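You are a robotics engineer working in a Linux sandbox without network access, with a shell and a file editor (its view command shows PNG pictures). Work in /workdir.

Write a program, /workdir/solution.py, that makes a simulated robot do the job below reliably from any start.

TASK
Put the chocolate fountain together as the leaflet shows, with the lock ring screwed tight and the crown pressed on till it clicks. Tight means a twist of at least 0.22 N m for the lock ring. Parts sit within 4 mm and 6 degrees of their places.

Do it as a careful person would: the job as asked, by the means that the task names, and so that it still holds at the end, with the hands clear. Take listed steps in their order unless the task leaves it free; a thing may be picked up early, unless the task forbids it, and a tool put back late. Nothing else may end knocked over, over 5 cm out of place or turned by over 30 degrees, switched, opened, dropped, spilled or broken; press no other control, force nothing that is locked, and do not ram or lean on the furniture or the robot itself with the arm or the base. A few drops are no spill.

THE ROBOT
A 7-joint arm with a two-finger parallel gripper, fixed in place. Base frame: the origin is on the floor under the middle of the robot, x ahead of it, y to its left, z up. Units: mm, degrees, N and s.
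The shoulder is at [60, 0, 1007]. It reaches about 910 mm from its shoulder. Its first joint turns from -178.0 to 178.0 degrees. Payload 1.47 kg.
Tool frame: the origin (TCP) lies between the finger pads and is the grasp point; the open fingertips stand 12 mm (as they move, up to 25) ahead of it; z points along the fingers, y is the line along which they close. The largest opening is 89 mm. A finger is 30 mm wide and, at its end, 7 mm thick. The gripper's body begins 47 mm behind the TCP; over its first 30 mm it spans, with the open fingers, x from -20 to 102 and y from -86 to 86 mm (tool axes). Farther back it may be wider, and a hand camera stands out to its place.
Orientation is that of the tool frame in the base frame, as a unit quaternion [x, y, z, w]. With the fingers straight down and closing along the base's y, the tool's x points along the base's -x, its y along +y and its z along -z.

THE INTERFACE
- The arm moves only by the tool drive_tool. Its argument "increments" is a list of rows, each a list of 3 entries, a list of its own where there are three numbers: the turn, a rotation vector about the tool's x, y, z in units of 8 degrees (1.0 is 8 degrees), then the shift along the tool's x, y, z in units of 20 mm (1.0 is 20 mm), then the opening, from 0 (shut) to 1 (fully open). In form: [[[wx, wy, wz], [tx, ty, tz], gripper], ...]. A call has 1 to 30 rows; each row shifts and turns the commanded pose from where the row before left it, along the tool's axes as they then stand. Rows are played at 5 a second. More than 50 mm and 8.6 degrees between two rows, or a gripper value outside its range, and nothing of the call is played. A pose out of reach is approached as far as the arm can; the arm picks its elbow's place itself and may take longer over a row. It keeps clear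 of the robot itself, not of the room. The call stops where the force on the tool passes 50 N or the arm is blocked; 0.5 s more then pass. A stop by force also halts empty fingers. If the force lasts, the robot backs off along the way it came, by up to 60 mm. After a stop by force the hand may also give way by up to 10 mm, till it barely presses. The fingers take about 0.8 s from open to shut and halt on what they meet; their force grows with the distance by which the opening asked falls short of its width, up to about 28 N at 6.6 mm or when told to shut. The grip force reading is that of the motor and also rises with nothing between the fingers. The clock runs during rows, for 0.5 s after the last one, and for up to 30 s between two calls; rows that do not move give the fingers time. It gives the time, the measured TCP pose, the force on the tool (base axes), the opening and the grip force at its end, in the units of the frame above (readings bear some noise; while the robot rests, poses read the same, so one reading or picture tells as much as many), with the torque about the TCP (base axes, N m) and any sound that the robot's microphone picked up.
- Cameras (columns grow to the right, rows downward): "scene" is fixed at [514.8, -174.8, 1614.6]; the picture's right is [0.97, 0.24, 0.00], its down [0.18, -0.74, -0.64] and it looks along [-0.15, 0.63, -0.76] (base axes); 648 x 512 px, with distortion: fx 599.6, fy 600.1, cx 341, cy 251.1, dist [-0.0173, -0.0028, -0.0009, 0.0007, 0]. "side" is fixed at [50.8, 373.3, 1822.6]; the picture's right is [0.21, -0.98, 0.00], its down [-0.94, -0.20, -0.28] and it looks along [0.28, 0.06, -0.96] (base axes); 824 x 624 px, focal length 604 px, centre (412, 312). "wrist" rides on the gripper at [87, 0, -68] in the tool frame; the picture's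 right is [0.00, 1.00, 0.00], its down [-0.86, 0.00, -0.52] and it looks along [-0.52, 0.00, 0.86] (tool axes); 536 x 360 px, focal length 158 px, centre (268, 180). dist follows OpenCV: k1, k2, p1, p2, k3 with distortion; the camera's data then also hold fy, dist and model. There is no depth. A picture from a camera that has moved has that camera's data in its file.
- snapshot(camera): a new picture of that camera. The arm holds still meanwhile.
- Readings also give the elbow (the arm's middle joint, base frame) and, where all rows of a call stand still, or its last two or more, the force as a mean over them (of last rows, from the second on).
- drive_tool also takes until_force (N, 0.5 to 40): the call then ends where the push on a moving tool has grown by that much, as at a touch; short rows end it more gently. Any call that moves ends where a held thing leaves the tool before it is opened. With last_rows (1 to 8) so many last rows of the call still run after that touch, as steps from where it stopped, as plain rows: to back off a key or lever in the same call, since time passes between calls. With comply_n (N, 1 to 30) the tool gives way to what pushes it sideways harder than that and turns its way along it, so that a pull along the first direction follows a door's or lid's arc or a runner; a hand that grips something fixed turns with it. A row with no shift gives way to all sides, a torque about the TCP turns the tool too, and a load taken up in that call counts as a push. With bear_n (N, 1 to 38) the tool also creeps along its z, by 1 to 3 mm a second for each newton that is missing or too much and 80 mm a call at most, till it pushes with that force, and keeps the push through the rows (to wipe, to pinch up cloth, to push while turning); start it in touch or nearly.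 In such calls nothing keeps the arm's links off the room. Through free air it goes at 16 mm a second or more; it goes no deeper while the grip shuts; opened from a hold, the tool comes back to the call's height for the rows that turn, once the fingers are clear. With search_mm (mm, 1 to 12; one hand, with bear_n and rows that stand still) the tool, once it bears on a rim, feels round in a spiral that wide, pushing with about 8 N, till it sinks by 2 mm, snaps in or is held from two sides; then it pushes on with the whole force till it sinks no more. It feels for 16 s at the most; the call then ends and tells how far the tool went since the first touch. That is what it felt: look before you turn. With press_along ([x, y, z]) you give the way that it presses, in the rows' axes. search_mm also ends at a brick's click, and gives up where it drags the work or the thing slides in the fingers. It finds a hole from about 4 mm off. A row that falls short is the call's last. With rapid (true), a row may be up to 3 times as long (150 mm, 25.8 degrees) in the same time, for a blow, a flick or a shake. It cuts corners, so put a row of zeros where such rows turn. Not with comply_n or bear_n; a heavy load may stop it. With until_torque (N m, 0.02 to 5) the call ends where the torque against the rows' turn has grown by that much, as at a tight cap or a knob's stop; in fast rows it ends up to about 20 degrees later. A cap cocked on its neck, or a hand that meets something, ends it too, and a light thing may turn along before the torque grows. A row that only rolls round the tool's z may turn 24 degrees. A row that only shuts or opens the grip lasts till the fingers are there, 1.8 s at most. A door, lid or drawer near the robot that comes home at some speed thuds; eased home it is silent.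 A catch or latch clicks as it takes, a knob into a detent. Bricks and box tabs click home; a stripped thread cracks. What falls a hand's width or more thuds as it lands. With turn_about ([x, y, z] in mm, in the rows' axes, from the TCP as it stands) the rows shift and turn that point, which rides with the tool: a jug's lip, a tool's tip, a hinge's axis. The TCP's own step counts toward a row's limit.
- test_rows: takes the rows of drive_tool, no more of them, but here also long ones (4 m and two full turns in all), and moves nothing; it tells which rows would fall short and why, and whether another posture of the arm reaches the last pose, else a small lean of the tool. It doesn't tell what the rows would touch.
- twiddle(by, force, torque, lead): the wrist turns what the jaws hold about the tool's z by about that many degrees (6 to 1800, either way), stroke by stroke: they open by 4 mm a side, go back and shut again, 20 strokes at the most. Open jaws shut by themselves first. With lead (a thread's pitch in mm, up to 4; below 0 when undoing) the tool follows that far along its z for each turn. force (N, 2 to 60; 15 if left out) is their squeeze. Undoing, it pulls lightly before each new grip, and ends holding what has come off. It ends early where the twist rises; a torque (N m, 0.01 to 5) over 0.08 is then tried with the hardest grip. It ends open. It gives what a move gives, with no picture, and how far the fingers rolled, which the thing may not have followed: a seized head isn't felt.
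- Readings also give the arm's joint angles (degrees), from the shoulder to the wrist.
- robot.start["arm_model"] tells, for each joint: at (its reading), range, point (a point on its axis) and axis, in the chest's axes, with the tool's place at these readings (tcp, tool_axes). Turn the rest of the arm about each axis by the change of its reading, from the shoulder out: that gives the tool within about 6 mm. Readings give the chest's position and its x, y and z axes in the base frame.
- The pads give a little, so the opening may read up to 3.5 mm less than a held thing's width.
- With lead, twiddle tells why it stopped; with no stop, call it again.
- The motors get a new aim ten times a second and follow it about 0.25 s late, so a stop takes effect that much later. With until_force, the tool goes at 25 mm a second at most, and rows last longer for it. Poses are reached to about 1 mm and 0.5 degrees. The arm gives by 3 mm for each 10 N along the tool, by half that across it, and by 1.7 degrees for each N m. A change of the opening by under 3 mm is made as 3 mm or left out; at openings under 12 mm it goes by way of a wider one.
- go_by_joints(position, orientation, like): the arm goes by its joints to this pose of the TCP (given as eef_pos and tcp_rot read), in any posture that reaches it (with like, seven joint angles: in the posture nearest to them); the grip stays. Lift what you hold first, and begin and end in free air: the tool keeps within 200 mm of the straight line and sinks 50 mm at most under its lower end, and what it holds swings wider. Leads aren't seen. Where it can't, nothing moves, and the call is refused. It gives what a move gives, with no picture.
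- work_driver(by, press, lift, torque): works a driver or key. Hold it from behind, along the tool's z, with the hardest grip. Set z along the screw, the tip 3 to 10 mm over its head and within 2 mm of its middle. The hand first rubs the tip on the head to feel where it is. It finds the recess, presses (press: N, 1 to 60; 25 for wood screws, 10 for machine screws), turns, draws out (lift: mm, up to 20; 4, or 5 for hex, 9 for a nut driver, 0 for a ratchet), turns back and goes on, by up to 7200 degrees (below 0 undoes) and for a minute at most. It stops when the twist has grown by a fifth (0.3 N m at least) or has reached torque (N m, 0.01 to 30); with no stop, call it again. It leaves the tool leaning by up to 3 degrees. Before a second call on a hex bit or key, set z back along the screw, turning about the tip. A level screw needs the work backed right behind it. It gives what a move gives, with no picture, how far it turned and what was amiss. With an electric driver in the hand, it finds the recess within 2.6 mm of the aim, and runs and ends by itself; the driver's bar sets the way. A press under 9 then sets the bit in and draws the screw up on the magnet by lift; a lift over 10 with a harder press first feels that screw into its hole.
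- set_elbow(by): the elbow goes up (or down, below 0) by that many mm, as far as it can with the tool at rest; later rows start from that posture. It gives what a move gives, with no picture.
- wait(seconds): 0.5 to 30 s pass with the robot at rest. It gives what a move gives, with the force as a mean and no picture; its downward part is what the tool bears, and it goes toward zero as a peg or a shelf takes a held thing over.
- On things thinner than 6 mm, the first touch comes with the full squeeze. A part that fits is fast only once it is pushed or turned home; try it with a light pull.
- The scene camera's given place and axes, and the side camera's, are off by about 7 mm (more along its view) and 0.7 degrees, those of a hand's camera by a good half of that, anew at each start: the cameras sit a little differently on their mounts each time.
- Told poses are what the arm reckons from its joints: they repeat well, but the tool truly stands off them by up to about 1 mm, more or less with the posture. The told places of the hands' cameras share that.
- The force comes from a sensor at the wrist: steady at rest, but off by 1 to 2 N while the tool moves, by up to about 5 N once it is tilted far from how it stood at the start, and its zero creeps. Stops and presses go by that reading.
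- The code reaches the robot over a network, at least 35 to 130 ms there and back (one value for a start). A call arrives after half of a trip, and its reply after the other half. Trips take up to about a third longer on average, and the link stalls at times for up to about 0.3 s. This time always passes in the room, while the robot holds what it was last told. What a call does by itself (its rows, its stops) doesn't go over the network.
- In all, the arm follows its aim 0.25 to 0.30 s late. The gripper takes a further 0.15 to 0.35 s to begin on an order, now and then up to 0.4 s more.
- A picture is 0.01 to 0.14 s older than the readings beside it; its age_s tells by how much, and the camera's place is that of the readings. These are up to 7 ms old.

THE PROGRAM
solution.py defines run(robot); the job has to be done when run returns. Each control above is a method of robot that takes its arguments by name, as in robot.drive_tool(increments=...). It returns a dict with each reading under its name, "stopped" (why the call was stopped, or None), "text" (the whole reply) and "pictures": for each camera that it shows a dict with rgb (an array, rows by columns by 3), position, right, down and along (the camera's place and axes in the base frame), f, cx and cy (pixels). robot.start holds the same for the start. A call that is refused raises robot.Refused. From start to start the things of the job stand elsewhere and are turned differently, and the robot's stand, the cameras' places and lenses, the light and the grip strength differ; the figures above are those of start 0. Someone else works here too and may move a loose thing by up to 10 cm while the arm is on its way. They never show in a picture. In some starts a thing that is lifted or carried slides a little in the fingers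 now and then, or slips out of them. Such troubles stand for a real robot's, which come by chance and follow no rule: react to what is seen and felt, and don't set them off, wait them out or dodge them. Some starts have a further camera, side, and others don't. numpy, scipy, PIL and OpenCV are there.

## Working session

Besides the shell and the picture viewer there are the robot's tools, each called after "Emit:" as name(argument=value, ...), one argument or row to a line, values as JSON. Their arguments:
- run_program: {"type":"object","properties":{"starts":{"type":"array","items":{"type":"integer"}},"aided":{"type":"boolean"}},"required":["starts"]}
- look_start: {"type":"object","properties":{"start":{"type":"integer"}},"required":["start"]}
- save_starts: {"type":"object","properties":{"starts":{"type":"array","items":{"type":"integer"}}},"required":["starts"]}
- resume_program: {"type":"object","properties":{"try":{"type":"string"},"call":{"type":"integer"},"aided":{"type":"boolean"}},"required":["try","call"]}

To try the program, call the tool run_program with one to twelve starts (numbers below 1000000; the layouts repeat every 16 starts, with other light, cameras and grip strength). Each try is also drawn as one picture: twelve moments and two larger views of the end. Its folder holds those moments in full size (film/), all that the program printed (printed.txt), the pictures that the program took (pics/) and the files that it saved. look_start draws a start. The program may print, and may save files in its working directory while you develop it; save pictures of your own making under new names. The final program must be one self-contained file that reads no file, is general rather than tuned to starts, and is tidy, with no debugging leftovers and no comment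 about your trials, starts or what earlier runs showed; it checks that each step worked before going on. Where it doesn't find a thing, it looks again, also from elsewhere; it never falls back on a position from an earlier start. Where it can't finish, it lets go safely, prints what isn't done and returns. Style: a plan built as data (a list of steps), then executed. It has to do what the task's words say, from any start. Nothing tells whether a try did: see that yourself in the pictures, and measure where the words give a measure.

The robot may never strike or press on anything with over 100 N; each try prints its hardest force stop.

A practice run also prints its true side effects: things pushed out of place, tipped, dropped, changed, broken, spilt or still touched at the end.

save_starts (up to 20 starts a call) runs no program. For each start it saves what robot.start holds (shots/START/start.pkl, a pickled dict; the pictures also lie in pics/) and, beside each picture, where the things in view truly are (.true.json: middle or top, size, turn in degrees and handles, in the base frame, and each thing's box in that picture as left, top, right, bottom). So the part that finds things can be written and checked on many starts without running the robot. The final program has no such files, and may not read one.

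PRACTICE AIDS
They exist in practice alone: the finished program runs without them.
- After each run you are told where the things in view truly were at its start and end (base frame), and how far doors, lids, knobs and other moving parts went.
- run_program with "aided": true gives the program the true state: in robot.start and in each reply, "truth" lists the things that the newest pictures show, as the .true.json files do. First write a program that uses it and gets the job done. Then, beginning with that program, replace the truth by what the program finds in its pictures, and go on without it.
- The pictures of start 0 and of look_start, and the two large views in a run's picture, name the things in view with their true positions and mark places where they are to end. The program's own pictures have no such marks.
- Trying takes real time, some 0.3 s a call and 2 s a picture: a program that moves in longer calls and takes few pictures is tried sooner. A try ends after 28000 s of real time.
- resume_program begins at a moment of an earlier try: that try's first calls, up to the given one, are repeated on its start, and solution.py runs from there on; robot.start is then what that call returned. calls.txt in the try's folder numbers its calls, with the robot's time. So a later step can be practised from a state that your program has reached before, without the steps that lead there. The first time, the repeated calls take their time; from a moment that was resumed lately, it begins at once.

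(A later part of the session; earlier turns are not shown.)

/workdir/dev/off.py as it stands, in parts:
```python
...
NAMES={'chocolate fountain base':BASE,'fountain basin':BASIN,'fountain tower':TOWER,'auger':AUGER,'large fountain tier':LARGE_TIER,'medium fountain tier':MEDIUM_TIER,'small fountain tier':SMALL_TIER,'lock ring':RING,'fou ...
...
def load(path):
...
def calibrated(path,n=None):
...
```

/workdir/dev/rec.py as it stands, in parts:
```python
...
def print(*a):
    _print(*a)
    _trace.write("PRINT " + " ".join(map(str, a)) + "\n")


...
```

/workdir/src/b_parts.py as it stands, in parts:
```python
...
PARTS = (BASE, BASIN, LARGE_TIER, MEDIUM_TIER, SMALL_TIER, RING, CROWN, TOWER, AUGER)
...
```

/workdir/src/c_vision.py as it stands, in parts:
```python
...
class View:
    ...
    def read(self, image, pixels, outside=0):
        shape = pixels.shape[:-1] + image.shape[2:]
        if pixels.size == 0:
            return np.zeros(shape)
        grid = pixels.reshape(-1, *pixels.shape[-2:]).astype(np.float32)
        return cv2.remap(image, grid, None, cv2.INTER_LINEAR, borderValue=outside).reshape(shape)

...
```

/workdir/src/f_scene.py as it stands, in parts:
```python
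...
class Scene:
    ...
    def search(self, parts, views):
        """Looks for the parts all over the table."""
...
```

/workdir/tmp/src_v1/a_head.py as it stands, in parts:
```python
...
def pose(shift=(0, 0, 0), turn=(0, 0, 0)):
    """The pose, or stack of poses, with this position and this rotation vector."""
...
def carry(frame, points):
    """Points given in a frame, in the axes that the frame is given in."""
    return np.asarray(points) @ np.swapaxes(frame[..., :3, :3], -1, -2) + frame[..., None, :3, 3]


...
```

```bash
cd /workdir && cat src/g_route.py src/h_job.py; cat build.sh dev/rec.py dev/off.py t.sh
```

```text
# ------------------------------------------------------------------------------------ routes

@dataclass(frozen=True)
class Route:
    """The poses of the tool on the way of a step."""

    over_part: np.ndarray
    grasp: np.ndarray
    lifted: np.ndarray
    over_seat: np.ndarray
    seated: np.ndarray


def at_height(frames, height):
    return raised(frames, height - frames[..., 2, 3])


def awkwardness(chain, scene, step, joints, aim):
    """For each posture, how near it comes to the end of a joint's range or to touching a thing."""
    def short_of(margin, wanted):
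        return (np.maximum(1 - margin / wanted, 0) ** 2).reshape(len(joints), -1).max(1)

    tool, points, axes = chain.forward(joints)
    cost = 3 * norm(place_of(tool - aim), axis=1)
    cost += 20 * short_of(np.minimum(joints - chain.limits[:, 0], chain.limits[:, 1] - joints), 35)
    cost += 20 * short_of(joints[:, 3] - 25, 35) + 4 * short_of(np.abs(joints[:, 5]), 25)
    hand = hand_spheres(step.grip.opening)
    elbow, wrist = points[:, 3], points[:, 5]
    links = [wrist + side * 40 * axes[:, 5] for side in (-1, 1)]
    links += [wrist + share * (elbow - wrist) for share in (0.25, 0.5, 1.0)]
    centres = np.concatenate([carry(tool, hand[:, :3]), np.stack(links, 1)], 1)
    radii = np.r_[hand[:, 3], [55] * len(links)]
    of_arm = np.arange(len(radii)) >= len(hand)
    cost += 30 * short_of(centres[:, of_arm, 2] - 55 - scene.table, 70)
    column = np.hypot(chain.radius(centres), np.maximum(centres[..., 2] - chain.shoulder[2], 0))
    cost += 30 * short_of(column[:, :-2] - radii[:-2] - 85, 60)
    for part, frame in scene.things(but=step.part):
        gaps = part.distance(carry(inv(frame), centres)) - radii
        cost += 30 * short_of(gaps[:, of_arm], 50)
        if part not in scene.built:
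            cost += 40 * short_of(gaps, 25)
    return cost


def plan_route(arm, scene, step):
    """Chooses from which side, and how tilted, the hand takes a part and sets it down."""
    chain, start, seat = arm.chain, scene.places[step.part], scene.seat(step)
    widest = 150 if max(step.grip.tilts) <= 30 else 90
    swings = np.linspace(-widest, widest, 13)
    holds = step.grip.holds()
    choice, first, second = map(np.array, zip(*product(range(len(holds)), swings, swings)))
    grasp = start @ spin(chain.bearing(place_of(start)) + first) @ holds[choice]
    seated = seat @ spin(chain.bearing(place_of(seat)) + second) @ holds[choice]
    cruise = scene.top(but=step.part) + 20
    ways = np.stack([at_height(grasp, scene.top() + 55), grasp, raised(grasp, cruise - start[2, 3]),
                     raised(seated, cruise - seat[2, 3]), seated], 1)
    joints, here = np.tile(arm.joints, (len(ways), 1)), np.tile(arm.tool, (len(ways), 1, 1))
    cost = 0.05 * np.degrees(np.arccos(-holds[choice, 2, 2]))
    for leg, count in enumerate((12, 6, 3, 12, 4)):
        worst = np.zeros(len(ways))
        for share in np.linspace(0, 1, count + 1)[1:]:
            aim = chain.between(here, ways[:, leg], share)
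            before, joints = joints, chain.follow(joints, aim)
            worst = np.maximum(worst, awkwardness(chain, scene, step, joints, aim))
            cost += norm(joints - before, axis=1) / 150
        cost += worst
        here = ways[:, leg]
    for i in np.argsort(cost)[:15]:
        path = [chain.between(a, b, share) for a, b in zip([arm.tool, *ways[i]], ways[i])
                for share in (0.2, 0.4, 0.6, 0.8, 1.0)]
        dbg("route", step.part.name, choice[i], first[i], second[i], cost[i], joints[i].round())
        if arm.reaches(path):
            return Route(*ways[i])
    raise Trouble(f"the {step.part.name} is out of reach")


# ---------------------------------------------------------------------------------- assembly

class Fitter:
    """Carries out one step of the plan.  Its actions can be taken up again after a Trouble."""

    def __init__(self, arm, scene, step):
        self.arm, self.scene, self.step = arm, scene, step
        self.part, self.grip = step.part, step.grip
        self.route = self.origin = None

    # The part in the hand

    @property
    def held(self):
        return self.arm.tool @ self.scene.in_hand[self.part]

    @property
    def gap(self):
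        """How far the held part is above its seat."""
        return self.held[2, 3] - self.scene.seat(self.step)[2, 3]

    def has_part(self):
        """Whether the shut fingers stand as far apart as the part is wide."""
        return self.arm.opening == 0 and abs(self.arm.width - self.grip.width) < 3 + self.grip.width / 20

    def check_hold(self):
        """Looks at how the part sits in the fingers now, and returns that view."""
        if not self.has_part():
            raise Trouble(f"the {self.part.name} is not in the fingers")
        view, pivot, others = self.scene.look(), self.arm.tool @ self.grip.contact, self.scene.things()
        frame, score = track(self.part, self.held, view, pivot, (1, 0.5, 1, 0.5, 0.7, 0.4), others)
        if score < 2 * FOUND:
            slid, better = track(self.part, self.held, view, pivot, (3, 0.5, 3, 1, 3, 0.4), others)
            if better > score + 0.08:
                frame, score = slid, better
        dbg("hold", place_of(inv(pivot) @ frame @ inv(self.held) @ pivot), turn_of(inv(pivot) @ frame @ inv(self.held) @ pivot), float(score), "centre", carry(frame, [self.part.height / 2 * UP])[0], "lean", lean_of(frame))
        self.scene.in_hand[self.part] = inv(self.arm.tool) @ frame
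        return view

    def aim(self, seat, height):
        """The tool's pose that has the held part upright and this high over a seat."""
        mouth = carry(self.held, [self.step.mouth * UP])[0]
        upright = np.degrees(np.cross(self.held[:3, 2], UP))
        return pose(place_of(seat) + (height + self.step.mouth) * UP, upright) @ pose(-mouth) @ self.arm.tool

    # Placing

    def place(self):
        """Takes the part and lowers it onto the fountain."""
        arm, scene = self.arm, self.scene
        if not self.has_part():
            scene.in_hand.clear()
            self.take()
            self.move(raised(arm.told, 45), step=10)
            self.check_hold()
            arm.travel(self.route.lifted)
        else:
            self.move(at_height(arm.tool, self.route.over_seat[2, 3]))
        arm.travel(self.route.over_seat)
        for height in self.step.stops:
            self.line_up(height)
        self.lower()
        self.let_go(scene.seat(self.step))
        view = scene.look()
        dbg("placed", float(likeness(self.part, scene.places[self.part], [view], scene.things())))
        scene.built.append(self.part)
        scene.follow_fountain(view, self.part)

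    def move(self, target, step=5.0):
        """Moves straight where nothing should be in the way."""
        stopped = self.arm.line(target, step, until_force=6)
        if stopped:
            raise Trouble(stopped)

    def rise(self):
        height = self.scene.top() + 55
        if self.arm.tool[2, 3] < height - 5:
            self.arm.line(at_height(self.arm.told, height))

    def take(self):
        """Closes the fingers on the part once it has stayed where it is all the way down."""
        arm, scene, part = self.arm, self.scene, self.part
        moved = 0 if part in scene.places else None
        for _ in range(ATTEMPTS):
            self.rise()
            if moved is None:
                arm.grip(FULL_OPENING)
                scene.seek(part)
            self.route = plan_route(arm, scene, self.step)
            hold = inv(scene.places[part]) @ self.route.grasp
            arm.travel(self.route.over_part)
            arm.grip(self.grip.opening)
            for height in (part.height - self.grip.spot[1] + 30, 0, None):
                moved = scene.find_again(part, [scene.look()])
                if moved is None or moved > 6:
                    break
                if height is None:
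                    return self.close_on(hold)
                self.move(raised(scene.places[part] @ hold, height), step=15 if height else 5)
        raise Trouble(f"the {part.name} does not stay in its place")

    def close_on(self, hold):
        arm, scene = self.arm, self.scene
        arm.grip(0)
        if not self.has_part():
            arm.grip(self.grip.opening)
            raise Trouble(f"the fingers missed the {self.part.name}")
        self.origin = scene.places.pop(self.part)
        if self.part is AUGER:
            scene.places.setdefault(CUP, self.origin)
        in_hand = inv(arm.tool) @ self.origin
        off_middle = (in_hand @ hold @ self.grip.contact)[1, 3]
        scene.in_hand[self.part] = pose((0, -off_middle, 0)) @ in_hand
        dbg("grasp err", place_of(in_hand @ hold), turn_of(in_hand @ hold), "width", arm.width)

    def line_up(self, height):
        """Brings the part to this height over its seat, and corrects by what the camera sees."""
        scene, step = self.scene, self.step
        self.move(self.aim(scene.seat(step), height))
        if not scene.follow_fountain(self.check_hold(), step.onto):
            self.move(at_height(self.arm.told, self.route.over_seat[2, 3]))
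            scene.seek(scene.landmark)
            raise Trouble("the fountain was not where it had been")
        self.move(self.aim(scene.seat(step), height - 1))

    def lower(self):
        """Lowers the part till it rests on its seat, feeling for the way wherever it catches."""
        for _ in range(4):
            self.arm.line(raised(self.arm.told, -self.gap - 10), step=2.5, until_force=5)
            self.check_hold()
            dbg("sunk", self.gap)
            if self.gap < self.step.slack:
                return
            self.arm.feel_for_hole(3)
        raise Trouble(f"the {self.part.name} catches {self.gap:.0f} mm over its seat")

    def let_go(self, frame):
        self.arm.grip(self.grip.opening)
        self.scene.in_hand.clear()
        self.scene.places[self.part] = frame
        self.rise()

    # Fastening

    def screw(self):
        """Runs the ring down its thread stroke by stroke, till it is tight."""
        arm, scene = self.arm, self.scene
        arm.grip(self.grip.opening)
        hold = spin(arm.chain.bearing(place_of(scene.places[RING])) + STROKE_END) @ self.grip.holds()[0]
        self.come_over(hold)
        self.move(scene.places[RING] @ hold)
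        idle = arm.torque[2]
        for _ in range(12):
            arm.grip(0)
            if not self.has_part():
                raise Trouble("the fingers missed the lock ring")
            start = arm.told
            resists = arm.roll(2 * STROKE_END, 5, THREAD_PITCH, until_torque=TIGHT / 2)
            scene.places[RING] = raised(scene.places[RING], arm.told[2, 3] - start[2, 3])
            if resists and self.tighten(idle):
                gap = scene.places[RING][2, 3] - scene.seat(self.step)[2, 3]
                dbg("screwed", gap)
                if gap > self.step.slack:
                    raise Trouble(f"the lock ring binds {gap:.0f} mm over its seat")
                return self.let_go(scene.seat(self.step))
            arm.grip(self.grip.width + 12)
            arm.roll(arm.swing - STROKE_END, 22)
        raise Trouble("the lock ring does not get tight")

    def tighten(self, idle):
        """Turns on degree by degree, bearing down so that the base stays, till the twist holds."""
        twists = [0.0]
        while len(twists) < 12 and self.has_part():
            self.arm.roll(1, 1, bear_n=4)
            twists.append(self.arm.torque[2] - idle)
            if min(twists[-2:]) > TIGHT:
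                print(f"lock ring tightened with {twists[-1]:.2f} N m")
                return True
        return False

    def press(self):
        """Pushes on the crown's rim with both fingertips, harder each time, till it clicks."""
        arm, scene = self.arm, self.scene
        self.rise()
        arm.grip(self.grip.width)
        facing = spin(arm.chain.bearing(place_of(scene.places[CROWN])))
        upright, tilted = facing @ self.grip.holds()
        in_reach = arm.reaches([at_height(scene.places[CROWN] @ upright, scene.top() + 75)])
        hold = upright if in_reach else tilted @ pose((15, 0, 0))
        self.come_over(hold)
        self.move(raised(scene.places[CROWN] @ hold, 8))
        for force in (5, 15, 24, 32, 40):
            arm.line(raised(arm.told, -12 - 0.8 * force), step=2, until_force=force)
            gap = (arm.tool @ inv(hold))[2, 3] - scene.seat(self.step)[2, 3]
            dbg("pressed", gap)
            if "snap" in arm.heard or "click" in arm.heard:
                print("the crown clicked")
                return self.rise()
            if abs(gap) > 2 * self.step.slack:
                break
        self.rise()
        raise Trouble("the crown did not click")

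    def come_over(self, hold):
        """Brings the empty hand over its hold on the part, making sure where the fountain is."""
        scene = self.scene
        self.rise()
        self.arm.travel(at_height(scene.places[self.part] @ hold, scene.top() + 55))
        if not scene.follow_fountain(scene.look(), self.part):
            scene.seek(scene.landmark)
            raise Trouble("the fountain was not where it had been")

    # Giving up

    def back_off(self):
        """Sets a part that is still held down where it came from, and takes the hand clear."""
        arm = self.arm
        if self.scene.in_hand and self.has_part():
            arm.line(at_height(arm.told, self.route.over_seat[2, 3]))
            arm.travel(self.route.lifted)
            arm.line(self.aim(self.origin, 50))
            arm.line(self.aim(self.origin, -10), step=2.5, until_force=5)
        arm.grip(self.grip.opening)
        self.rise()


def carry_out(robot, action):
    """Tries an action a few times; returns whether it worked."""
    for _ in range(ATTEMPTS):
        try:
            action()
            return True
        except (Trouble, robot.Refused) as trouble:
            print("trouble:", trouble)
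    return False


def run(robot):
    arm = Arm(robot)
    scene = Scene(robot, arm)
    to_do = list(PLAN)
    if carry_out(robot, scene.survey):
        while to_do:
            fitter = Fitter(arm, scene, to_do[0])
            dbg("STEP", to_do[0])
            if not carry_out(robot, getattr(fitter, to_do[0].action)):
                carry_out(robot, fitter.back_off)
                break
            to_do.pop(0)
    print("not done: " + ", ".join(map(str, to_do)) if to_do else "the fountain is put together")


#!/bin/bash
cd /workdir
if [ "$1" = final ]; then cat src/[a-z]_*.py | grep -v '^\s*dbg(' > solution.py; else cat src/[a-z]_*.py dev/rec.py > solution.py; fi
python3 -m py_compile solution.py && wc -l solution.py


# ------------------------------------------------------------ development recorder
import pickle as _pickle, traceback as _tb
_run = run
LOG = []


class _Recorder:
    def __init__(self, robot):
        self._robot, self.start, self.Refused = robot, robot.start, robot.Refused
        self.n = 0; self.seen = {}
        LOG.append(("start", {}, robot.start))

    def __getattr__(self, name):
        def call(**kw):
            reply = getattr(self._robot, name)(**kw)
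            self.n += 1
            LOG.append((name, kw, reply))
            if "eef_pos" in reply:
                known = ("t", "eef_pos", "tcp_rot", "ft_force", "wrist_torque", "width", "grasp_force", "joint angles", "elbow", "chest position", "chest axes", "joints allow", "mean force")
                extra = [l for l in reply["text"].split("\n") if not l.startswith(tuple(k + ":" for k in known) + ("joints allow",))]
                opts = {k: v for k, v in kw.items() if k not in ("increments", "position", "orientation", "like", "press_along")}
                _trace.write("#%d %s n%d %s t%.1f p%s F%s T%s w%s g%s %s\n" % (self.n, name[:5], len(kw.get("increments", [])), opts or "", reply["t"], reply["eef_pos"], reply["ft_force"], reply["wrist_torque"], reply["width"], reply["grasp_force"], " | ".join(extra)))
            else:
                new = {t["name"]: (t["centre"][:2], t["foot_top_z"][0], t["yaw"], t["tilt"]) for t in reply.get("truth", []) if "foot_top_z" in t and "yaw" in t}
                ch = {k.replace("fountain", "").replace("chocolate", "").strip(): v for k, v in new.items() if k in self.seen and self.seen[k] != v}
                self.seen.update(new)
                _trace.write("#%d %s %s %s\n" % (self.n, name[:4], reply["text"][:200].replace("taken", ""), ch or ""))
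            return reply
        return call


def dbg(*a):
    _trace.write("   > " + " ".join(str(np.round(x, 2)) if isinstance(x, (np.ndarray, float)) else str(x) for x in a) + "\n")


_print = print


def print(*a):
    _print(*a)
    _trace.write("PRINT " + " ".join(map(str, a)) + "\n")


def run(robot):
    global _trace
    _trace = open("trace.txt", "w")
    np.set_printoptions(suppress=True, linewidth=200)
    try:
        _run(_Recorder(robot))
    except Exception:
        print(_tb.format_exc())
    finally:
        _trace.close()
        _pickle.dump(LOG, open("log.pkl", "wb"))
import os; os.environ['OPENBLAS_NUM_THREADS']='1'; os.environ['OMP_NUM_THREADS']='1'
import sys,pickle,glob,time
src=''.join(open(f).read() for f in sorted(glob.glob('/workdir/src/[a-z]_*.py')))
exec(compile(src,'sol','exec'))
np.set_printoptions(suppress=True,linewidth=200,precision=2)
def dbg(*a): pass
NAMES={'chocolate fountain base':BASE,'fountain basin':BASIN,'fountain tower':TOWER,'auger':AUGER,'large fountain tier':LARGE_TIER,'medium fountain tier':MEDIUM_TIER,'small fountain tier':SMALL_TIER,'lock ring':RING,'fountain crown':CROWN}
def truth_of(r): return {NAMES[t['name']]:pose([*t['centre'][:2],t['foot_top_z'][0]]) for t in r.get('truth',[]) if t['name'] in NAMES}
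def load(path):
    L=pickle.load(open(path+'/log.pkl','rb')); st=L[0][2]
    told=inv(pose(st['eef_pos'],Rotation.from_quat(st['tcp_rot']).as_rotvec(degrees=True)))@camera_pose(st['pictures']['wrist'])
    out=[];w=st['width'];last=st
    for i,(n,k,r) in enumerate(L):
        if 'width' in r: w=r['width'];last=r
        if n=='snapshot' and k['camera']=='wrist':
            p=r['pictures']['wrist']; out.append(dict(i=i,pic=p,tool=pose(last['eef_pos'],Rotation.from_quat(last['tcp_rot']).as_rotvec(degrees=True)),w=w,truth=truth_of(r),last=last))
    return st,told,out
def overlay(view,things,z=3,box=None,col=(0,255,0)):
    im=cv2.resize(view.rgb[:,:,::-1],None,fx=z,fy=z,interpolation=cv2.INTER_CUBIC)
    for part,fr in things:
        P,W=view.edges_of(part,fr,things)
        for u,v in (view.pixels(carry(inv(view.camera)@fr,P))+.5)*z-.5: cv2.circle(im,(int(u*16),int(v*16)),14,col,-1,cv2.LINE_AA,4)
    if box: im=im[box[1]*z:box[3]*z,box[0]*z:box[2]*z]
    return im
def calibrated(path,n=None):
    n=n or (5 if int(path.split('/')[-1][:3])<7 else 9)
    st,told,sh=load(path)
    vs=[View(s['pic'],s['tool'],told,s['w']) for s in sh[:n]]
    sc=Scene.__new__(Scene); sc.mount=told; sc.table=755.; sc.places=truth_of(st); sc.built=[BASE]
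    for s in sh[:n]: sc.places={**s['truth'],**sc.places}
    cf='/workdir/tmp/cal_'+path.split('/')[-1]+'.pkl'
    try:
        sc.mount,pl,sc.table=pickle.load(open(cf,'rb')); sc.places={p:pl[p.name] for p in PARTS if p.name in pl}
    except FileNotFoundError:
        sc.remount(vs,mount_from_fingers(vs))
        if not sc.places:
            sc.arm=type('A',(),dict(chain=Chain(st))); sc.bearing=sc.arm.chain.bearing(place_of(sh[2]['tool'])); sc.search(PARTS,vs)
        sc.calibrate(vs); sc.calibrate(vs)
        pickle.dump((sc.mount,{p.name:f for p,f in sc.places.items()},sc.table),open(cf,'wb'))
    for s in sh: s['view']=View(s['pic'],s['tool'],sc.mount,s['w'])
    return sc,sh
def crop(v,part,fr,things,half=40,z=4,draw=True):
    c=v.pixels(carry(inv(v.camera)@fr,[part.height/2*UP]))[0].round().astype(int)
    im=overlay(v,things if draw else [],z)
    im=cv2.copyMakeBorder(im,*[600*z]*4,cv2.BORDER_CONSTANT)
    c=np.clip(c,-400,900)+600
    return im[(c[1]-half)*z:(c[1]+half)*z,(c[0]-half)*z:(c[0]+half)*z]
#!/bin/bash
# t.sh run from to
d=$(ls -d runs/$1* | tail -1)
awk -v a=${2:-0} -v b=${3:-9999} '/^#/{n=substr($1,2)+0} n>=a&&n<=b' $d/trace.txt | sed -e 's/mean force.*\]//' -e 's/: the force on the tool changed by as much.*/ F/' -e "s/{'until_force': \([0-9.]*\)}/uf\1/" -e 's/  */ /g' -e 's/, /,/g' -e 's/\[ /[/g' | cut -c1-${W:-230}
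```

```bash
cd /workdir && grep -n "STEP" runs/016_start4/trace.txt; W=200 ./t.sh 016_start4 150 200
```

```text
31:   > STEP place the basin
75:   > STEP place the lock ring
114:   > STEP screw the lock ring
160:   > STEP place the tower
199:   > STEP place the auger
#150 drive n1 t300.0 p[606.1,422.9,1021.9] F[-0.2,0.1,0.1] T[-0.02,-0.03,-0.03] w36.3 g0.1 
#151 snap 
 > again auger 0.0 None
#152 drive n1 t301.8 p[606.1,422.9,1021.9] F[-0.2,0.1,0.1] T[-0.02,-0.02,-0.02] w88.9 g0.0 
#153 drive n14 t305.1 p[479.1,161.5,1027.4] F[-0.2,0.3,0.3] T[-0.02,-0.03,-0.01] w88.9 g0.0 
#154 snap 
#155 drive n8 t307.4 p[579.2,18.7,1026.5] F[-0.1,0.3,0.2] T[-0.03,-0.02,-0.03] w88.9 g0.0 
#156 snap 
#157 drive n10 t310.2 p[549.6,272.0,1026.6] F[-0.3,-0.1,0.1] T[0.01,-0.03,-0.01] w88.9 g0.1 
#158 snap 
#159 drive n8 t312.4 p[432.8,302.5,1027.1] F[0.2,0.2,0.0] T[-0.01,0.02,0.0] w88.9 g0.1 
#160 snap 
#161 drive n7 t314.4 p[288.7,352.2,1027.3] F[0.0,0.2,-0.1] T[0.0,0.0,-0.02] w88.9 g0.1 
#162 snap 
#163 drive n7 t316.4 p[184.3,464.3,1027.7] F[-0.2,0.1,0.1] T[-0.01,-0.04,-0.02] w88.9 g0.2 
#164 snap 
#165 drive n8 t318.6 p[108.7,558.5,1027.0] F[-0.2,0.1,-0.1] T[0.0,-0.02,-0.02] w88.9 g0.1 
#166 snap 
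#167 drive n10 t321.6 p[-135.0,482.7,1027.5] F[0.0,0.1,-0.2] T[0.01,0.01,-0.01] w88.9 g0.1 
#168 snap 
#169 drive n8 t323.9 p[36.3,449.8,1027.7] F[-0.1,0.1,-0.3] T[0.02,0.01,-0.01] w88.9 g0.0 
#170 snap 
 > again auger 0.4920054 [609.44 430.27 761.5 ]
 > route auger 3 25.0 25.0 2.95 [38. 14. 13. 105. 18. 36. -41.]
#171 test every row is in reach 
#172 drive n22 t332.1 p[606.7,423.0,1021.7] F[-0.2,0.2,0.0] T[-0.02,-0.04,-0.04] w88.9 g0.1 
#173 drive n1 t333.4 p[606.5,423.1,1021.6] F[-0.2,0.2,-0.1] T[-0.01,-0.03,-0.03] w36.3 g0.0 
#174 snap 
 > again auger 0.1848314 [606.17 423.14 761.48]
 > route auger 3 25.0 25.0 2.34 [37. 14. 14. 105. 18. 35. -41.]
#175 test every row is in reach 
#176 drive n3 t337.7 p[602.4,417.1,1022.3] F[-0.1,0.2,0.0] T[-0.01,-0.02,-0.02] w36.3 g0.0 
#177 drive n1 t338.5 p[602.5,417.1,1022.3] F[-0.1,0.2,0.0] T[-0.02,-0.01,-0.02] w36.3 g0.0 
#178 snap 
 > again auger 0.25894755 [605. 421.98 761.53]
#179 drive n6 uf6 t341.9 p[601.5,415.1,963.9] F[-0.1,0.2,0.2] T[-0.02,-0.01,-0.01] w36.3 g0.1 
#180 snap 
 > again auger 0.21526584 [606.37 422.18 761.58]
#181 drive n12 uf6 t345.0 p[602.7,415.7,918.5] F[-0.1,0.1,0.2] T[-0.01,-0.02,-0.02] w36.3 g0.0 
#182 snap 
 > again auger 0.24405588 [609.73 430.53 761.66]
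PRINT trouble: the auger does not stay in its place
#183 drive n8 t347.4 p[603.1,415.3,1022.4] F[0.0,-0.1,0.0] T[0.03,0.0,-0.01] w36.3 g0.0 
 > route auger 3 25.0 25.0 2.37 [39. 14. 12. 105. 19. 36. -41.]
#184 test every row is in reach 
#185 drive n3 t351.9 p[606.2,423.6,1022.1] F[-0.2,0.1,-0.1] T[0.0,-0.03,-0.03] w36.3 g0.1 
#186 drive n1 t352.6 p[606.1,423.7,1022.2] F[-0.2,0.2,0.0] T[-0.01,-0.03,-0.03] w36.3 g0.1 
#187 snap 
 > again auger 0.2043714 [613. 434.41 761.62]
#188 drive n6 uf6 t356.1 p[609.8,427.7,964.3] F[0.1,0.2,0.1] T[-0.01,0.0,0.0] w36.3 g0.0 
#189 snap 
 > again auger 0.22416955 [610.22 429.73 761.82]
#190 drive n12 uf6 t359.2 p[606.5,423.3,918.8] F[-0.3,0.2,0.0] T[-0.01,-0.04,-0.03] w36.3 g0.0 
#191 snap 
 > again auger 0.2673639 [609.87 430.73 761.81]
#192 drive n1 t360.8 p[606.6,423.2,918.8] F[-0.2,0.1,-0.1] T[-0.02,-0.06,-0.03] w11.7 g28.6 
 > grasp err [0.6 -0.5 0.46] [0.1 -0.02 -0.14] width 11.7
#193 drive n7 uf6 t363.5 p[606.3,423.3,963.7] F[-0.1,0.2,-0.4] T[-0.01,-0.02,-0.03] w11.7 g27.8 
#194 snap {'auger': ([610.0,430.0],806.0,-41.0,0)}
 > hold [1.52 -1.86 -14.42] [-5.36 9.54 1.31] 0.45 centre [614.75 433.29 901.13] lean 10.34
#195 drive n8 t365.8 p[606.6,424.1,1144.5] F[-0.1,0.1,-0.3] T[0.0,-0.02,-0.01] w11.7 g28.0 
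#196 drive n8 t368.0 p[441.6,508.3,1144.5] F[0.1,0.1,-0.2] T[0.0,0.0,-0.02] w11.7 g28.3 
#197 drive n5 uf6 t369.5 p[445.2,512.3,1131.2] F[-0.1,0.0,-0.2] T[0.01,-0.03,-0.01] w11.7 g27.9 
#198 snap {'auger': ([438.0,508.0],970.0,-29.0,10)}
 > hold [1.38 0.1 -3.42] [1.51 0.04 -1.19] 0.17 centre [443.33 515.36 1071.03] lean 1.25
 > fountain [443.33 514.89 833.28] [-0.22 0.71 0.02 0.37]
#199 drive n3 uf6 t370.8 p[444.2,512.2,1126.7] F[-0.2,0.0,-0.2] T[0.0,-0.02,-0.01] w11.7 g27.9 
#200 drive n9 uf6 t372.8 p[443.5,512.3,1107.4] F[-0.1,0.0,-0.5] T[0.01,-0.02,-0.02] w11.3 g27.7 stopped in row 7 F
PRINT trouble: stopped in row 7 F
```

```bash
cd /workdir && ls runs/016_start4 runs/016_start4/film; ls shots | head -50; nproc
```

```text
runs/016_start4:
calls.txt
film
film.png
log.pkl
pics
printed.txt
solution.py
trace.txt

runs/016_start4/film:
00_0s.png
01_19s.png
02_65s.png
03_93s.png
04_118s.png
05_145s.png
06_177s.png
07_212s.png
08_249s.png
09_314s.png
10_370s.png
11_412s.png
0
1
10
11
12
13
14
15
2
3
4
5
6
7
8
9
2
```

```bash
cd /workdir && cat > dev/aug.py <<'EOF'
exec(open('/workdir/dev/off.py').read())
import re
rows=[]
for s in range(8):
    path=f'runs/016_start{s}'
    tr=open(path+'/trace.txt').read()
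    if 'STEP place the auger' not in tr: continue
    seg=tr.split('STEP place the auger')[1].split('STEP')[0]
    if 'grasp err' not in seg: continue
    pre,post=seg.split('grasp err')[:2]
    n0=[int(x) for x in re.findall(r'#(\d+) snap',pre)][-3:]
    n1=[int(x) for x in re.findall(r'#(\d+) snap',post)][:4]
    sc,sh=calibrated(path)
    d={x['i']:x for x in sh}
    ims=[]
    for n in n0+n1:
        im=d[n]['pic']['rgb'][100:290,223:313,::-1]
        ims.append(cv2.resize(im,None,fx=2,fy=2,interpolation=cv2.INTER_CUBIC))
    rows.append(np.hstack(ims))
cv2.imwrite('tmp/a.png',np.vstack([rows[i] for i in (0,4,5)]))
EOF
python3 dev/aug.py
```

```text
(no output)
```

View /workdir/tmp/a.png

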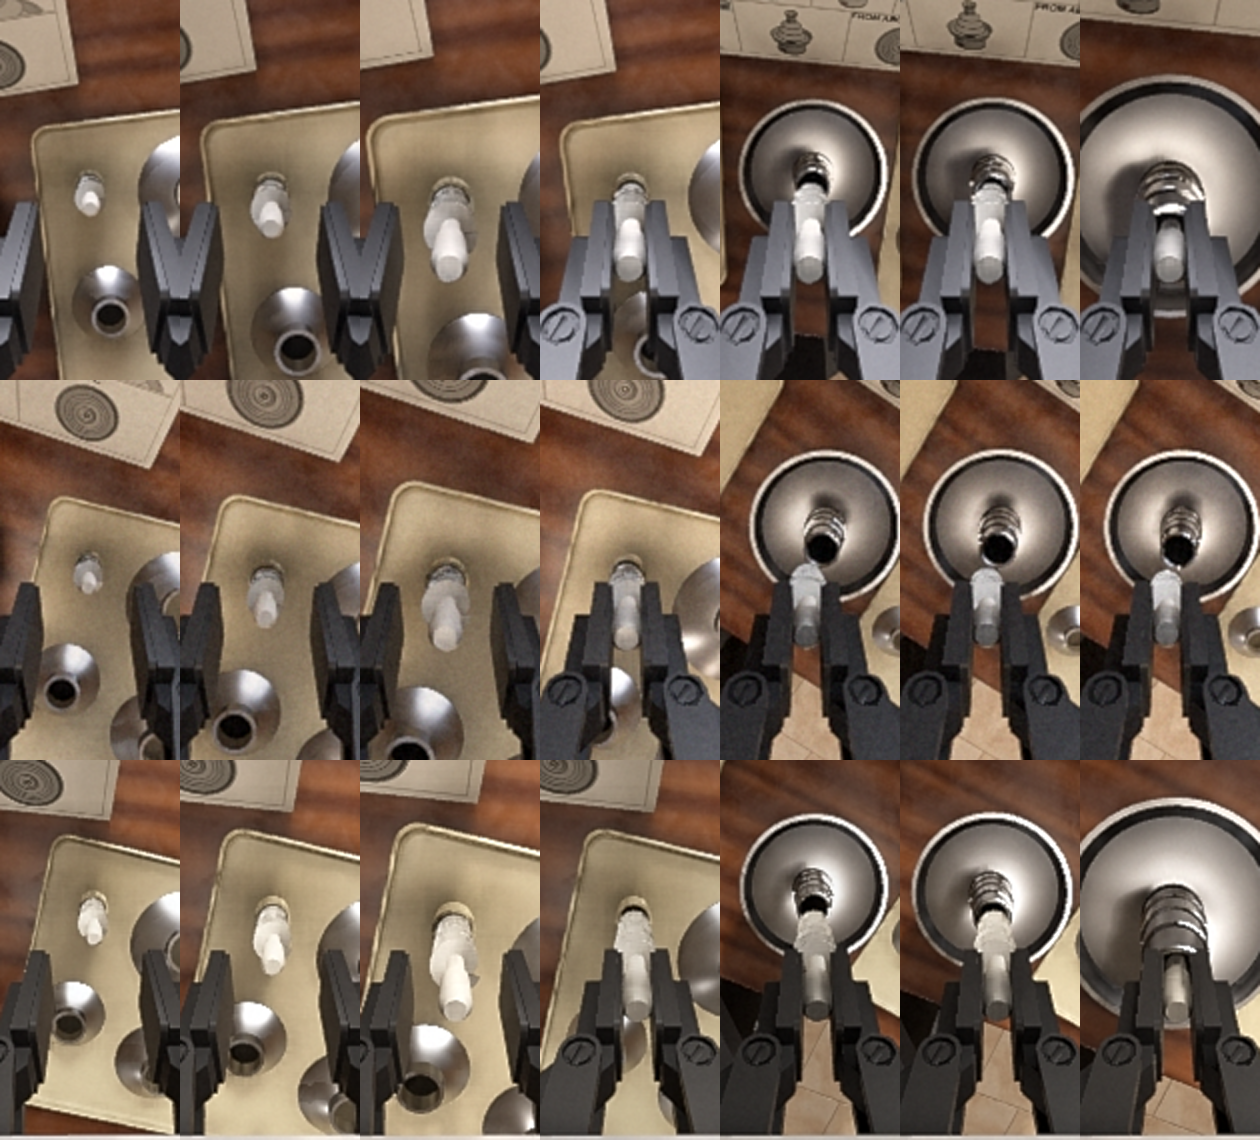

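```bash
cd /workdir && cat > dev/slides.py <<'EOF'
exec(open('/workdir/dev/off.py').read())
import re
for path in sorted(sum([glob.glob(f'runs/{r}*') for r in sys.argv[1:]],[])):
    try: tr=open(path+'/trace.txt').read()
    except: continue
    L=pickle.load(open(path+'/log.pkl','rb'))
    part=None; ref=None; n=0; out=[]
    def tool(n):
        while 'eef_pos' not in L[n][2]: n-=1
        r=L[n][2]; return pose(r['eef_pos'],Rotation.from_quat(r['tcp_rot']).as_rotvec(degrees=True))
    def tru(n):
        for t in L[n][2].get('truth',[]):
            if NAMES.get(t['name']) is part: return t
    lastsnap=0
    for line in tr.split('\n'):
        m=re.match(r'#(\d+) (\w+)',line)
        if m:
            n=int(m[1])
            if m[2]=='snap': lastsnap=n
        m=re.search(r'STEP place the (.*)',line)
        if m: part=[p for p in PARTS if p.name==m[1]][0]
        if 'grasp err' in line:
            t=tru(lastsnap); ref=None
            if t: ref=carry(inv(tool(n)),[t['centre']])[0]; ax=inv(tool(n))[:3,2]
        if '> hold' in line and ref is not None:
            t=tru(n)
            if not t: continue
            exp=carry(tool(n),[ref])[0]; d=np.array(t['centre'])-exp
            lean=np.degrees(np.arccos(np.clip((tool(n)[:3,:3]@ax)[2],-1,1)))
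            est=np.array(re.search(r'centre \[(.*?)\]',line)[1].split(),float)
            e=est-np.array(t['centre'])
            if norm(d)>3 or norm(e)>3 or abs(lean-t['tilt'])>3: out.append(f"   #{n} {part.name} moved {d.round(0)} tilt {t['tilt']} (rigid {lean:.0f}) est err {e.round(0)} lean {line.split()[-1]}")
    print(path); print('\n'.join(out[:14]))
EOF
python3 dev/slides.py 016 015 014
```

```text
runs/014_start9

runs/015_start9

runs/016_start0
   #30 basin moved [-1. -3. -0.] tilt 1 (rigid 0) est err [1. 2. 1.] lean 0.52
   #34 basin moved [-3. -1.  0.] tilt 0 (rigid 0) est err [2. 0. 0.] lean 0.46
   #37 basin moved [-2. -2.  0.] tilt 1 (rigid 1) est err [1. 1. 0.] lean 0.19
   #40 basin moved [-3. -2.  0.] tilt 1 (rigid 1) est err [2. 1. 1.] lean 0.56
   #205 auger moved [0. 0. 0.] tilt 0 (rigid 0) est err [ 0.  1. -6.] lean 2.19
   #209 auger moved [-1.  0. -0.] tilt 2 (rigid 2) est err [ 1.  0. -6.] lean 0.17
   #212 auger moved [ 0.  1. -0.] tilt 2 (rigid 2) est err [-0.  0. -4.] lean 0.59
   #216 auger moved [-0.  1.  0.] tilt 2 (rigid 2) est err [-3. -5. -9.] lean 3.32
   #294 small tier moved [-1. -1. -0.] tilt 0 (rigid 1) est err [-1.  1.  5.] lean 1.86
runs/016_start1
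   #30 basin moved [ 4.  0. -0.] tilt 0 (rigid 0) est err [-2.  1.  0.] lean 0.93
   #150 tower moved [2. 1. 1.] tilt 1 (rigid 0) est err [ 1. -1. -3.] lean 1.36
   #154 tower moved [ 2. -1.  1.] tilt 1 (rigid 1) est err [-1. -2. -4.] lean 0.35
   #157 tower moved [ 3. -1.  0.] tilt 1 (rigid 2) est err [-1. -2. -3.] lean 0.05
   #160 tower moved [ 3. -1.  1.] tilt 2 (rigid 2) est err [-1. -2. -4.] lean 0.11
   #185 auger moved [-1.  0. -0.] tilt 1 (rigid 0) est err [4. 3. 1.] lean 2.28
   #295 small tier moved [ 1.  0. -0.] tilt 0 (rigid 0) est err [-1.  0.  4.] lean 1.91
runs/016_start2
   #133 tower moved [ 1. -0.  0.] tilt 0 (rigid 1) est err [-1. -2. -4.] lean 0.55
   #236 small tier moved [-0. -0. -0.] tilt 0 (rigid 1) est err [0. 1. 5.] lean 4.42
runs/016_start3
   #127 tower moved [ 1. -0.  0.] tilt 0 (rigid 1) est err [ 0. -2. -3.] lean 0.61
   #230 small tier moved [ 0. -0.  0.] tilt 0 (rigid 1) est err [-1.  0.  4.] lean 1.29
runs/016_start4
   #30 basin moved [-3. -2. -1.] tilt 0 (rigid 0) est err [2. 1. 0.] lean 0.84
   #34 basin moved [-4. -1. -1.] tilt 1 (rigid 1) est err [ 2.  1. -0.] lean 0.36
   #37 basin moved [-4. -1. -1.] tilt 1 (rigid 1) est err [2. 1. 0.] lean 0.26
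   #40 basin moved [-1.  0. -6.] tilt 2 (rigid 1) est err [1. 1. 0.] lean 0.76
   #43 basin moved [-1.  1. -6.] tilt 2 (rigid 2) est err [1. 0. 0.] lean 1.48
   #127 tower moved [ 1. -1.  0.] tilt 1 (rigid 0) est err [-0. -0. -3.] lean 0.74
   #130 tower moved [ 0. -1.  1.] tilt 0 (rigid 1) est err [ 0. -0. -4.] lean 0.59
   #133 tower moved [ 1. -1. -0.] tilt 1 (rigid 1) est err [-1. -1. -4.] lean 0.45
   #194 auger moved [ 0. -0.  0.] tilt 0 (rigid 0) est err [ 5.  3. 15.] lean 10.34
   #198 auger moved [-0. -1. -2.] tilt 10 (rigid 10) est err [ 5.  7. 20.] lean 1.25
   #204 auger moved [-1. -2. -2.] tilt 12 (rigid 10) est err [ 6.  8. 20.] lean 0.47
   #210 auger moved [-1. -2. -1.] tilt 13 (rigid 10) est err [ 6.  8. 19.] lean 0.55
   #216 auger moved [-1. -4. -1.] tilt 14 (rigid 10) est err [ 5.  5. 20.] lean 3.68
runs/016_start5
   #30 basin moved [4. 0. 0.] tilt 0 (rigid 0) est err [-2. -0.  0.] lean 0.81
   #34 basin moved [ 3. -0.  0.] tilt 1 (rigid 1) est err [-1.  0.  0.] lean 0.29
   #37 basin moved [ 4. -1. -1.] tilt 1 (rigid 1) est err [-1.  1.  1.] lean 0.23
   #40 basin moved [ 4. -0.  0.] tilt 1 (rigid 1) est err [-2.  0.  1.] lean 0.4
   #128 tower moved [3. 0. 0.] tilt 1 (rigid 1) est err [ 0. -2. -2.] lean 0.69
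   #153 auger moved [ 1.  0. -0.] tilt 1 (rigid 2) est err [ 3.  8. 11.] lean 1.58
   #156 auger moved [ 1.  1. -0.] tilt 1 (rigid 2) est err [ 3.  6. 12.] lean 0.66
   #159 auger moved [ 1.  0. -0.] tilt 1 (rigid 2) est err [ 3.  6. 12.] lean 0.65
   #162 auger moved [ 1.  1. -0.] tilt 0 (rigid 2) est err [ 2.  5. 12.] lean 0.59
   #168 auger moved [1. 1. 0.] tilt 1 (rigid 1) est err [ 2.  3. 10.] lean 0.99
   #171 auger moved [ 1.  1. -0.] tilt 2 (rigid 1) est err [ 0. -0.  6.] lean 0.93
   #175 auger moved [-0.  0. -1.] tilt 0 (rigid 1) est err [2. 1. 9.] lean 0.85
   #178 auger moved [ 0. -0. -1.] tilt 0 (rigid 0) est err [1. 0. 9.] lean 1.48
   #181 auger moved [ 0. -0. -0.] tilt 0 (rigid 0) est err [ 1. -3.  8.] lean 4.05
runs/016_start6

runs/016_start7
   #34 basin moved [ 2.  3. -0.] tilt 1 (rigid 1) est err [-1. -2. -0.] lean 0.11
   #37 basin moved [ 2.  3. -0.] tilt 1 (rigid 1) est err [-1. -1. -0.] lean 0.1
   #126 tower moved [ 1. -1. -6.] tilt 1 (rigid 1) est err [ 1. -1. -1.] lean 0.27
   #129 tower moved [ 1. -0. -7.] tilt 0 (rigid 1) est err [ 1. -1. -1.] lean 0.2
   #132 tower moved [ 1. -1. -7.] tilt 1 (rigid 1) est err [ 1. -0. -1.] lean 0.17
   #150 auger moved [-1. -1.  0.] tilt 2 (rigid 2) est err [ 1.  2. -3.] lean 0.18
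   #153 auger moved [-1. -1. -0.] tilt 2 (rigid 2) est err [ 1.  2. -2.] lean 0.23
   #157 auger moved [ 0.  2. -0.] tilt 0 (rigid 2) est err [-3. -3. -8.] lean 3.21
   #235 small tier moved [-1. -1. -0.] tilt 1 (rigid 1) est err [-0.  1.  5.] lean 2.36
   #253 crown moved [0. 3. 2.] tilt 4 (rigid 1) est err [ 1. -2. -3.] lean 0.36
   #256 crown moved [0. 3. 2.] tilt 4 (rigid 0) est err [ 1. -1. -1.] lean 2.22
```

```bash
cd /workdir && for s in 1 5; do grep -n -B5 -A4 "PRINT trouble" runs/016_start$s/trace.txt | grep -v "^--" | cut -c1-260 | grep -v "route\|test" | head -42; echo; done
```

```text
45-   > grasp err [-0.24  0.55  0.28] [ 0.1  -0.06 -0.26] width 4.0
46-#29 drive n7 {'until_force': 6} t72.6 p[559.3, 305.5, 853.1] F[-0.4, 0.2, -2.2] T[-0.14, -0.16, -0.02] w4.0 g26.0 
47-#30 snap  {'basin': ([504.0, 374.0], 805.0, -105.0, 0)}
48-   > hold [ 0.72  0.15 -0.4 ] [-0.59  0.71  0.12] 0.48 centre [501.69 375.01 827.09] lean 0.93
49-#31 drive n6  t74.2 p[559.3, 305.3, 986.8] F[-0.2, -0.1, -0.3] T[0.01, -0.03, 0.0] w0.0 g22.7 stopped in row 5: the held thing left the tool; the commanded pose is now the measured one
50:PRINT trouble: stopped in row 5: the held thing left the tool; the commanded pose is now the measured one
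51-#32 drive n1  t76.0 p[559.4, 305.3, 987.3] F[-0.3, 0.2, -0.1] T[-0.04, -0.04, 0.0] w88.8 g0.1 
52-#33 drive n22  t81.0 p[427.1, -258.8, 1010.0] F[0.6, -0.3, 0.1] T[0.05, 0.08, -0.05] w88.8 g0.0 
53-#34 snap  {'basin': ([531.0, 322.0], 761.0, -103.0, 0)}
54-#35 drive n8  t83.3 p[362.9, -420.9, 1009.5] F[0.5, -0.2, 0.2] T[0.04, 0.07, -0.04] w88.8 g0.0 
374-   > grasp err [-0.37  0.25 -0.33] [-0.04 -0.13  0.02] width 40.0
375-#252 drive n7 {'until_force': 6} t497.5 p[404.9, -125.5, 853.5] F[-1.7, 0.5, -1.0] T[0.01, -0.24, -0.18] w40.0 g27.5 
376-#253 snap  {'small  tier': ([408.0, -121.0], 806.0, -96.0, 0)}
377-   > hold [ 0.03 -0.08  0.03] [-0.   -0.05 -0.  ] 0.55 centre [ 407.68 -121.25  821.22] lean 0.05
378-#254 drive n9  t499.1 p[404.9, -125.7, 963.7] F[-1.5, 0.4, -0.4] T[0.0, -0.2, -0.16] w0.0 g18.8 stopped in row 4: the held thing left the tool; the commanded pose is now the measured one
379:PRINT trouble: stopped in row 4: the held thing left the tool; the commanded pose is now the measured one
380-#255 drive n7  t501.1 p[404.6, -126.2, 1052.8] F[-1.7, 0.4, -0.6] T[0.01, -0.23, -0.18] w0.0 g22.9 
381-#256 drive n1  t502.9 p[404.6, -126.2, 1052.2] F[-1.6, 0.4, -0.5] T[0.01, -0.22, -0.17] w88.8 g0.1 
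382-#257 drive n20  t507.5 p[428.1, -259.2, 1057.0] F[0.5, -0.1, 0.2] T[0.03, 0.05, -0.05] w88.8 g0.1 
383-#258 snap  {'small  tier': ([412.0, -124.0], 761.0, -92.0, 0)}

238-#161 drive n11 {'until_force': 5} t377.3 p[412.8, 342.8, 996.3] F[0.3, 0.3, 0.5] T[0.01, 0.02, 0.03] w11.5 g28.1 stopped in row 4: the force on the tool changed by as much as was asked; the commanded pose now lies on the row's line, as far along as the too
239-#162 snap  {'tower': ([416.0, 347.0], 833.0, -97.0, 0), 'auger': ([415.0, 347.0], 837.0, -36.0, 0)}
240-   > hold [ 0.08 -0.03 -0.04] [ 0.   -0.07 -0.  ] 0.31 centre [417.35 352.37 929.38] lean 0.59
241-   > sunk 11.86
242-#163 drive n2 {'bear_n': 3, 'search_mm': 4} t394.6 p[412.0, 343.3, 996.5] F[0.7, -0.5, 2.1] T[-0.1, 0.04, 0.02] w11.5 g27.7 the tool went since the first touch: [-0.3, 0.3, 0.3]
243:PRINT trouble: the auger catches 12 mm over its seat
244-#164 drive n30 {'until_force': 6} t401.2 p[411.9, 342.7, 1144.2] F[0.3, 0.3, -1.1] T[0.0, 0.02, 0.02] w11.5 g27.4 
245-#165 drive n2 {'until_force': 6} t402.2 p[411.7, 342.8, 1144.1] F[0.2, 0.3, -1.2] T[-0.01, 0.02, 0.02] w11.5 g28.0 
246-#166 drive n3  t403.4 p[414.8, 342.0, 1145.2] F[0.3, 0.4, -1.0] T[-0.03, 0.04, 0.02] w11.5 g27.6 
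247-#167 drive n5 {'until_force': 6} t405.0 p[412.3, 336.9, 1133.8] F[0.4, 0.4, -0.9] T[-0.04, 0.05, 0.03] w11.5 g28.1 
273-#183 drive n10 {'until_force': 5} t476.3 p[415.6, 339.9, 996.4] F[-0.5, 1.2, 0.5] T[0.04, 0.08, 0.02] w11.5 g28.1 stopped in row 4: the force on the tool changed by as much as was asked; the commanded pose now lies on the row's line, as far along as the to
274-#184 snap  {'tower': ([416.0, 346.0], 833.0, -98.0, 1), 'auger': ([417.0, 346.0], 837.0, -36.0, 1)}
275-   > hold [-0.52  0.37 -1.61] [ 0.    1.4  -0.24] 0.18 centre [418.14 343.04 926.48] lean 1.98
276-   > sunk 8.94
277-#185 drive n2 {'bear_n': 3, 'search_mm': 4} t493.8 p[414.7, 339.7, 996.4] F[0.5, 0.7, 2.3] T[-0.09, 0.07, 0.03] w11.5 g28.2 the tool went since the first touch: [-1.0, -0.2, -0.1]
278:PRINT trouble: the auger catches 9 mm over its seat
279-#186 drive n30 {'until_force': 6} t500.4 p[414.5, 340.5, 1143.7] F[0.3, 0.5, -0.9] T[-0.04, 0.04, 0.02] w11.5 g28.0 
280-#187 drive n2 {'until_force': 6} t501.4 p[414.3, 340.4, 1144.8] F[0.3, 0.5, -0.9] T[-0.04, 0.04, 0.02] w11.5 g27.8 
281-#188 drive n3  t502.6 p[415.0, 342.3, 1144.7] F[0.3, 0.6, -0.8] T[-0.07, 0.04, 0.02] w11.5 g27.8 
282-#189 drive n4 {'until_force': 6} t504.0 p[413.7, 342.8, 1136.5] F[0.3, 0.6, -0.7] T[-0.06, 0.04, 0.02] w11.5 g28.2 
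404-   > grasp err [0.04 0.04 0.08] [-0.01  0.21  0.05] width 39.6
405-#264 drive n7 {'until_force': 6} t641.2 p[544.9, 201.3, 854.4] F[0.5, 1.2, -0.9] T[-0.07, 0.08, 0.12] w39.6 g27.9 
406-#265 snap  {'small  tier': ([542.0, 206.0], 806.0, -53.0, 0)}
407-   > hold [-0.08  0.15  0.18] [ 0.01 -0.18  0.01] 0.58 centre [542.81 206.59 821.94] lean 0.18
408-#266 drive n9  t642.7 p[544.5, 201.1, 994.8] F[0.4, 1.5, 0.2] T[-0.16, 0.06, 0.14] w0.0 g20.8 heard: thud | stopped in row 5: the held thing left the tool; the commanded pose is now the measured one
409:PRINT trouble: stopped in row 5: the held thing left the tool; the commanded pose is now the measured one
410-#267 drive n5  t644.3 p[544.5, 200.6, 1052.4] F[0.6, 1.2, -0.7] T[-0.06, 0.1, 0.13] w0.0 g20.5 
411-#268 drive n1  t646.1 p[544.6, 200.6, 1052.2] F[0.7, 1.3, -0.7] T[-0.07, 0.1, 0.14] w88.8 g0.1 
412-#269 drive n21  t651.3 p[493.4, 122.0, 1056.9] F[-0.3, 0.4, 0.8] T[-0.02, 0.0, 0.01] w88.8 g0.0 
413-#270 snap  {'small  tier': ([545.0, 205.0], 761.0, -57.0, 0)}
```

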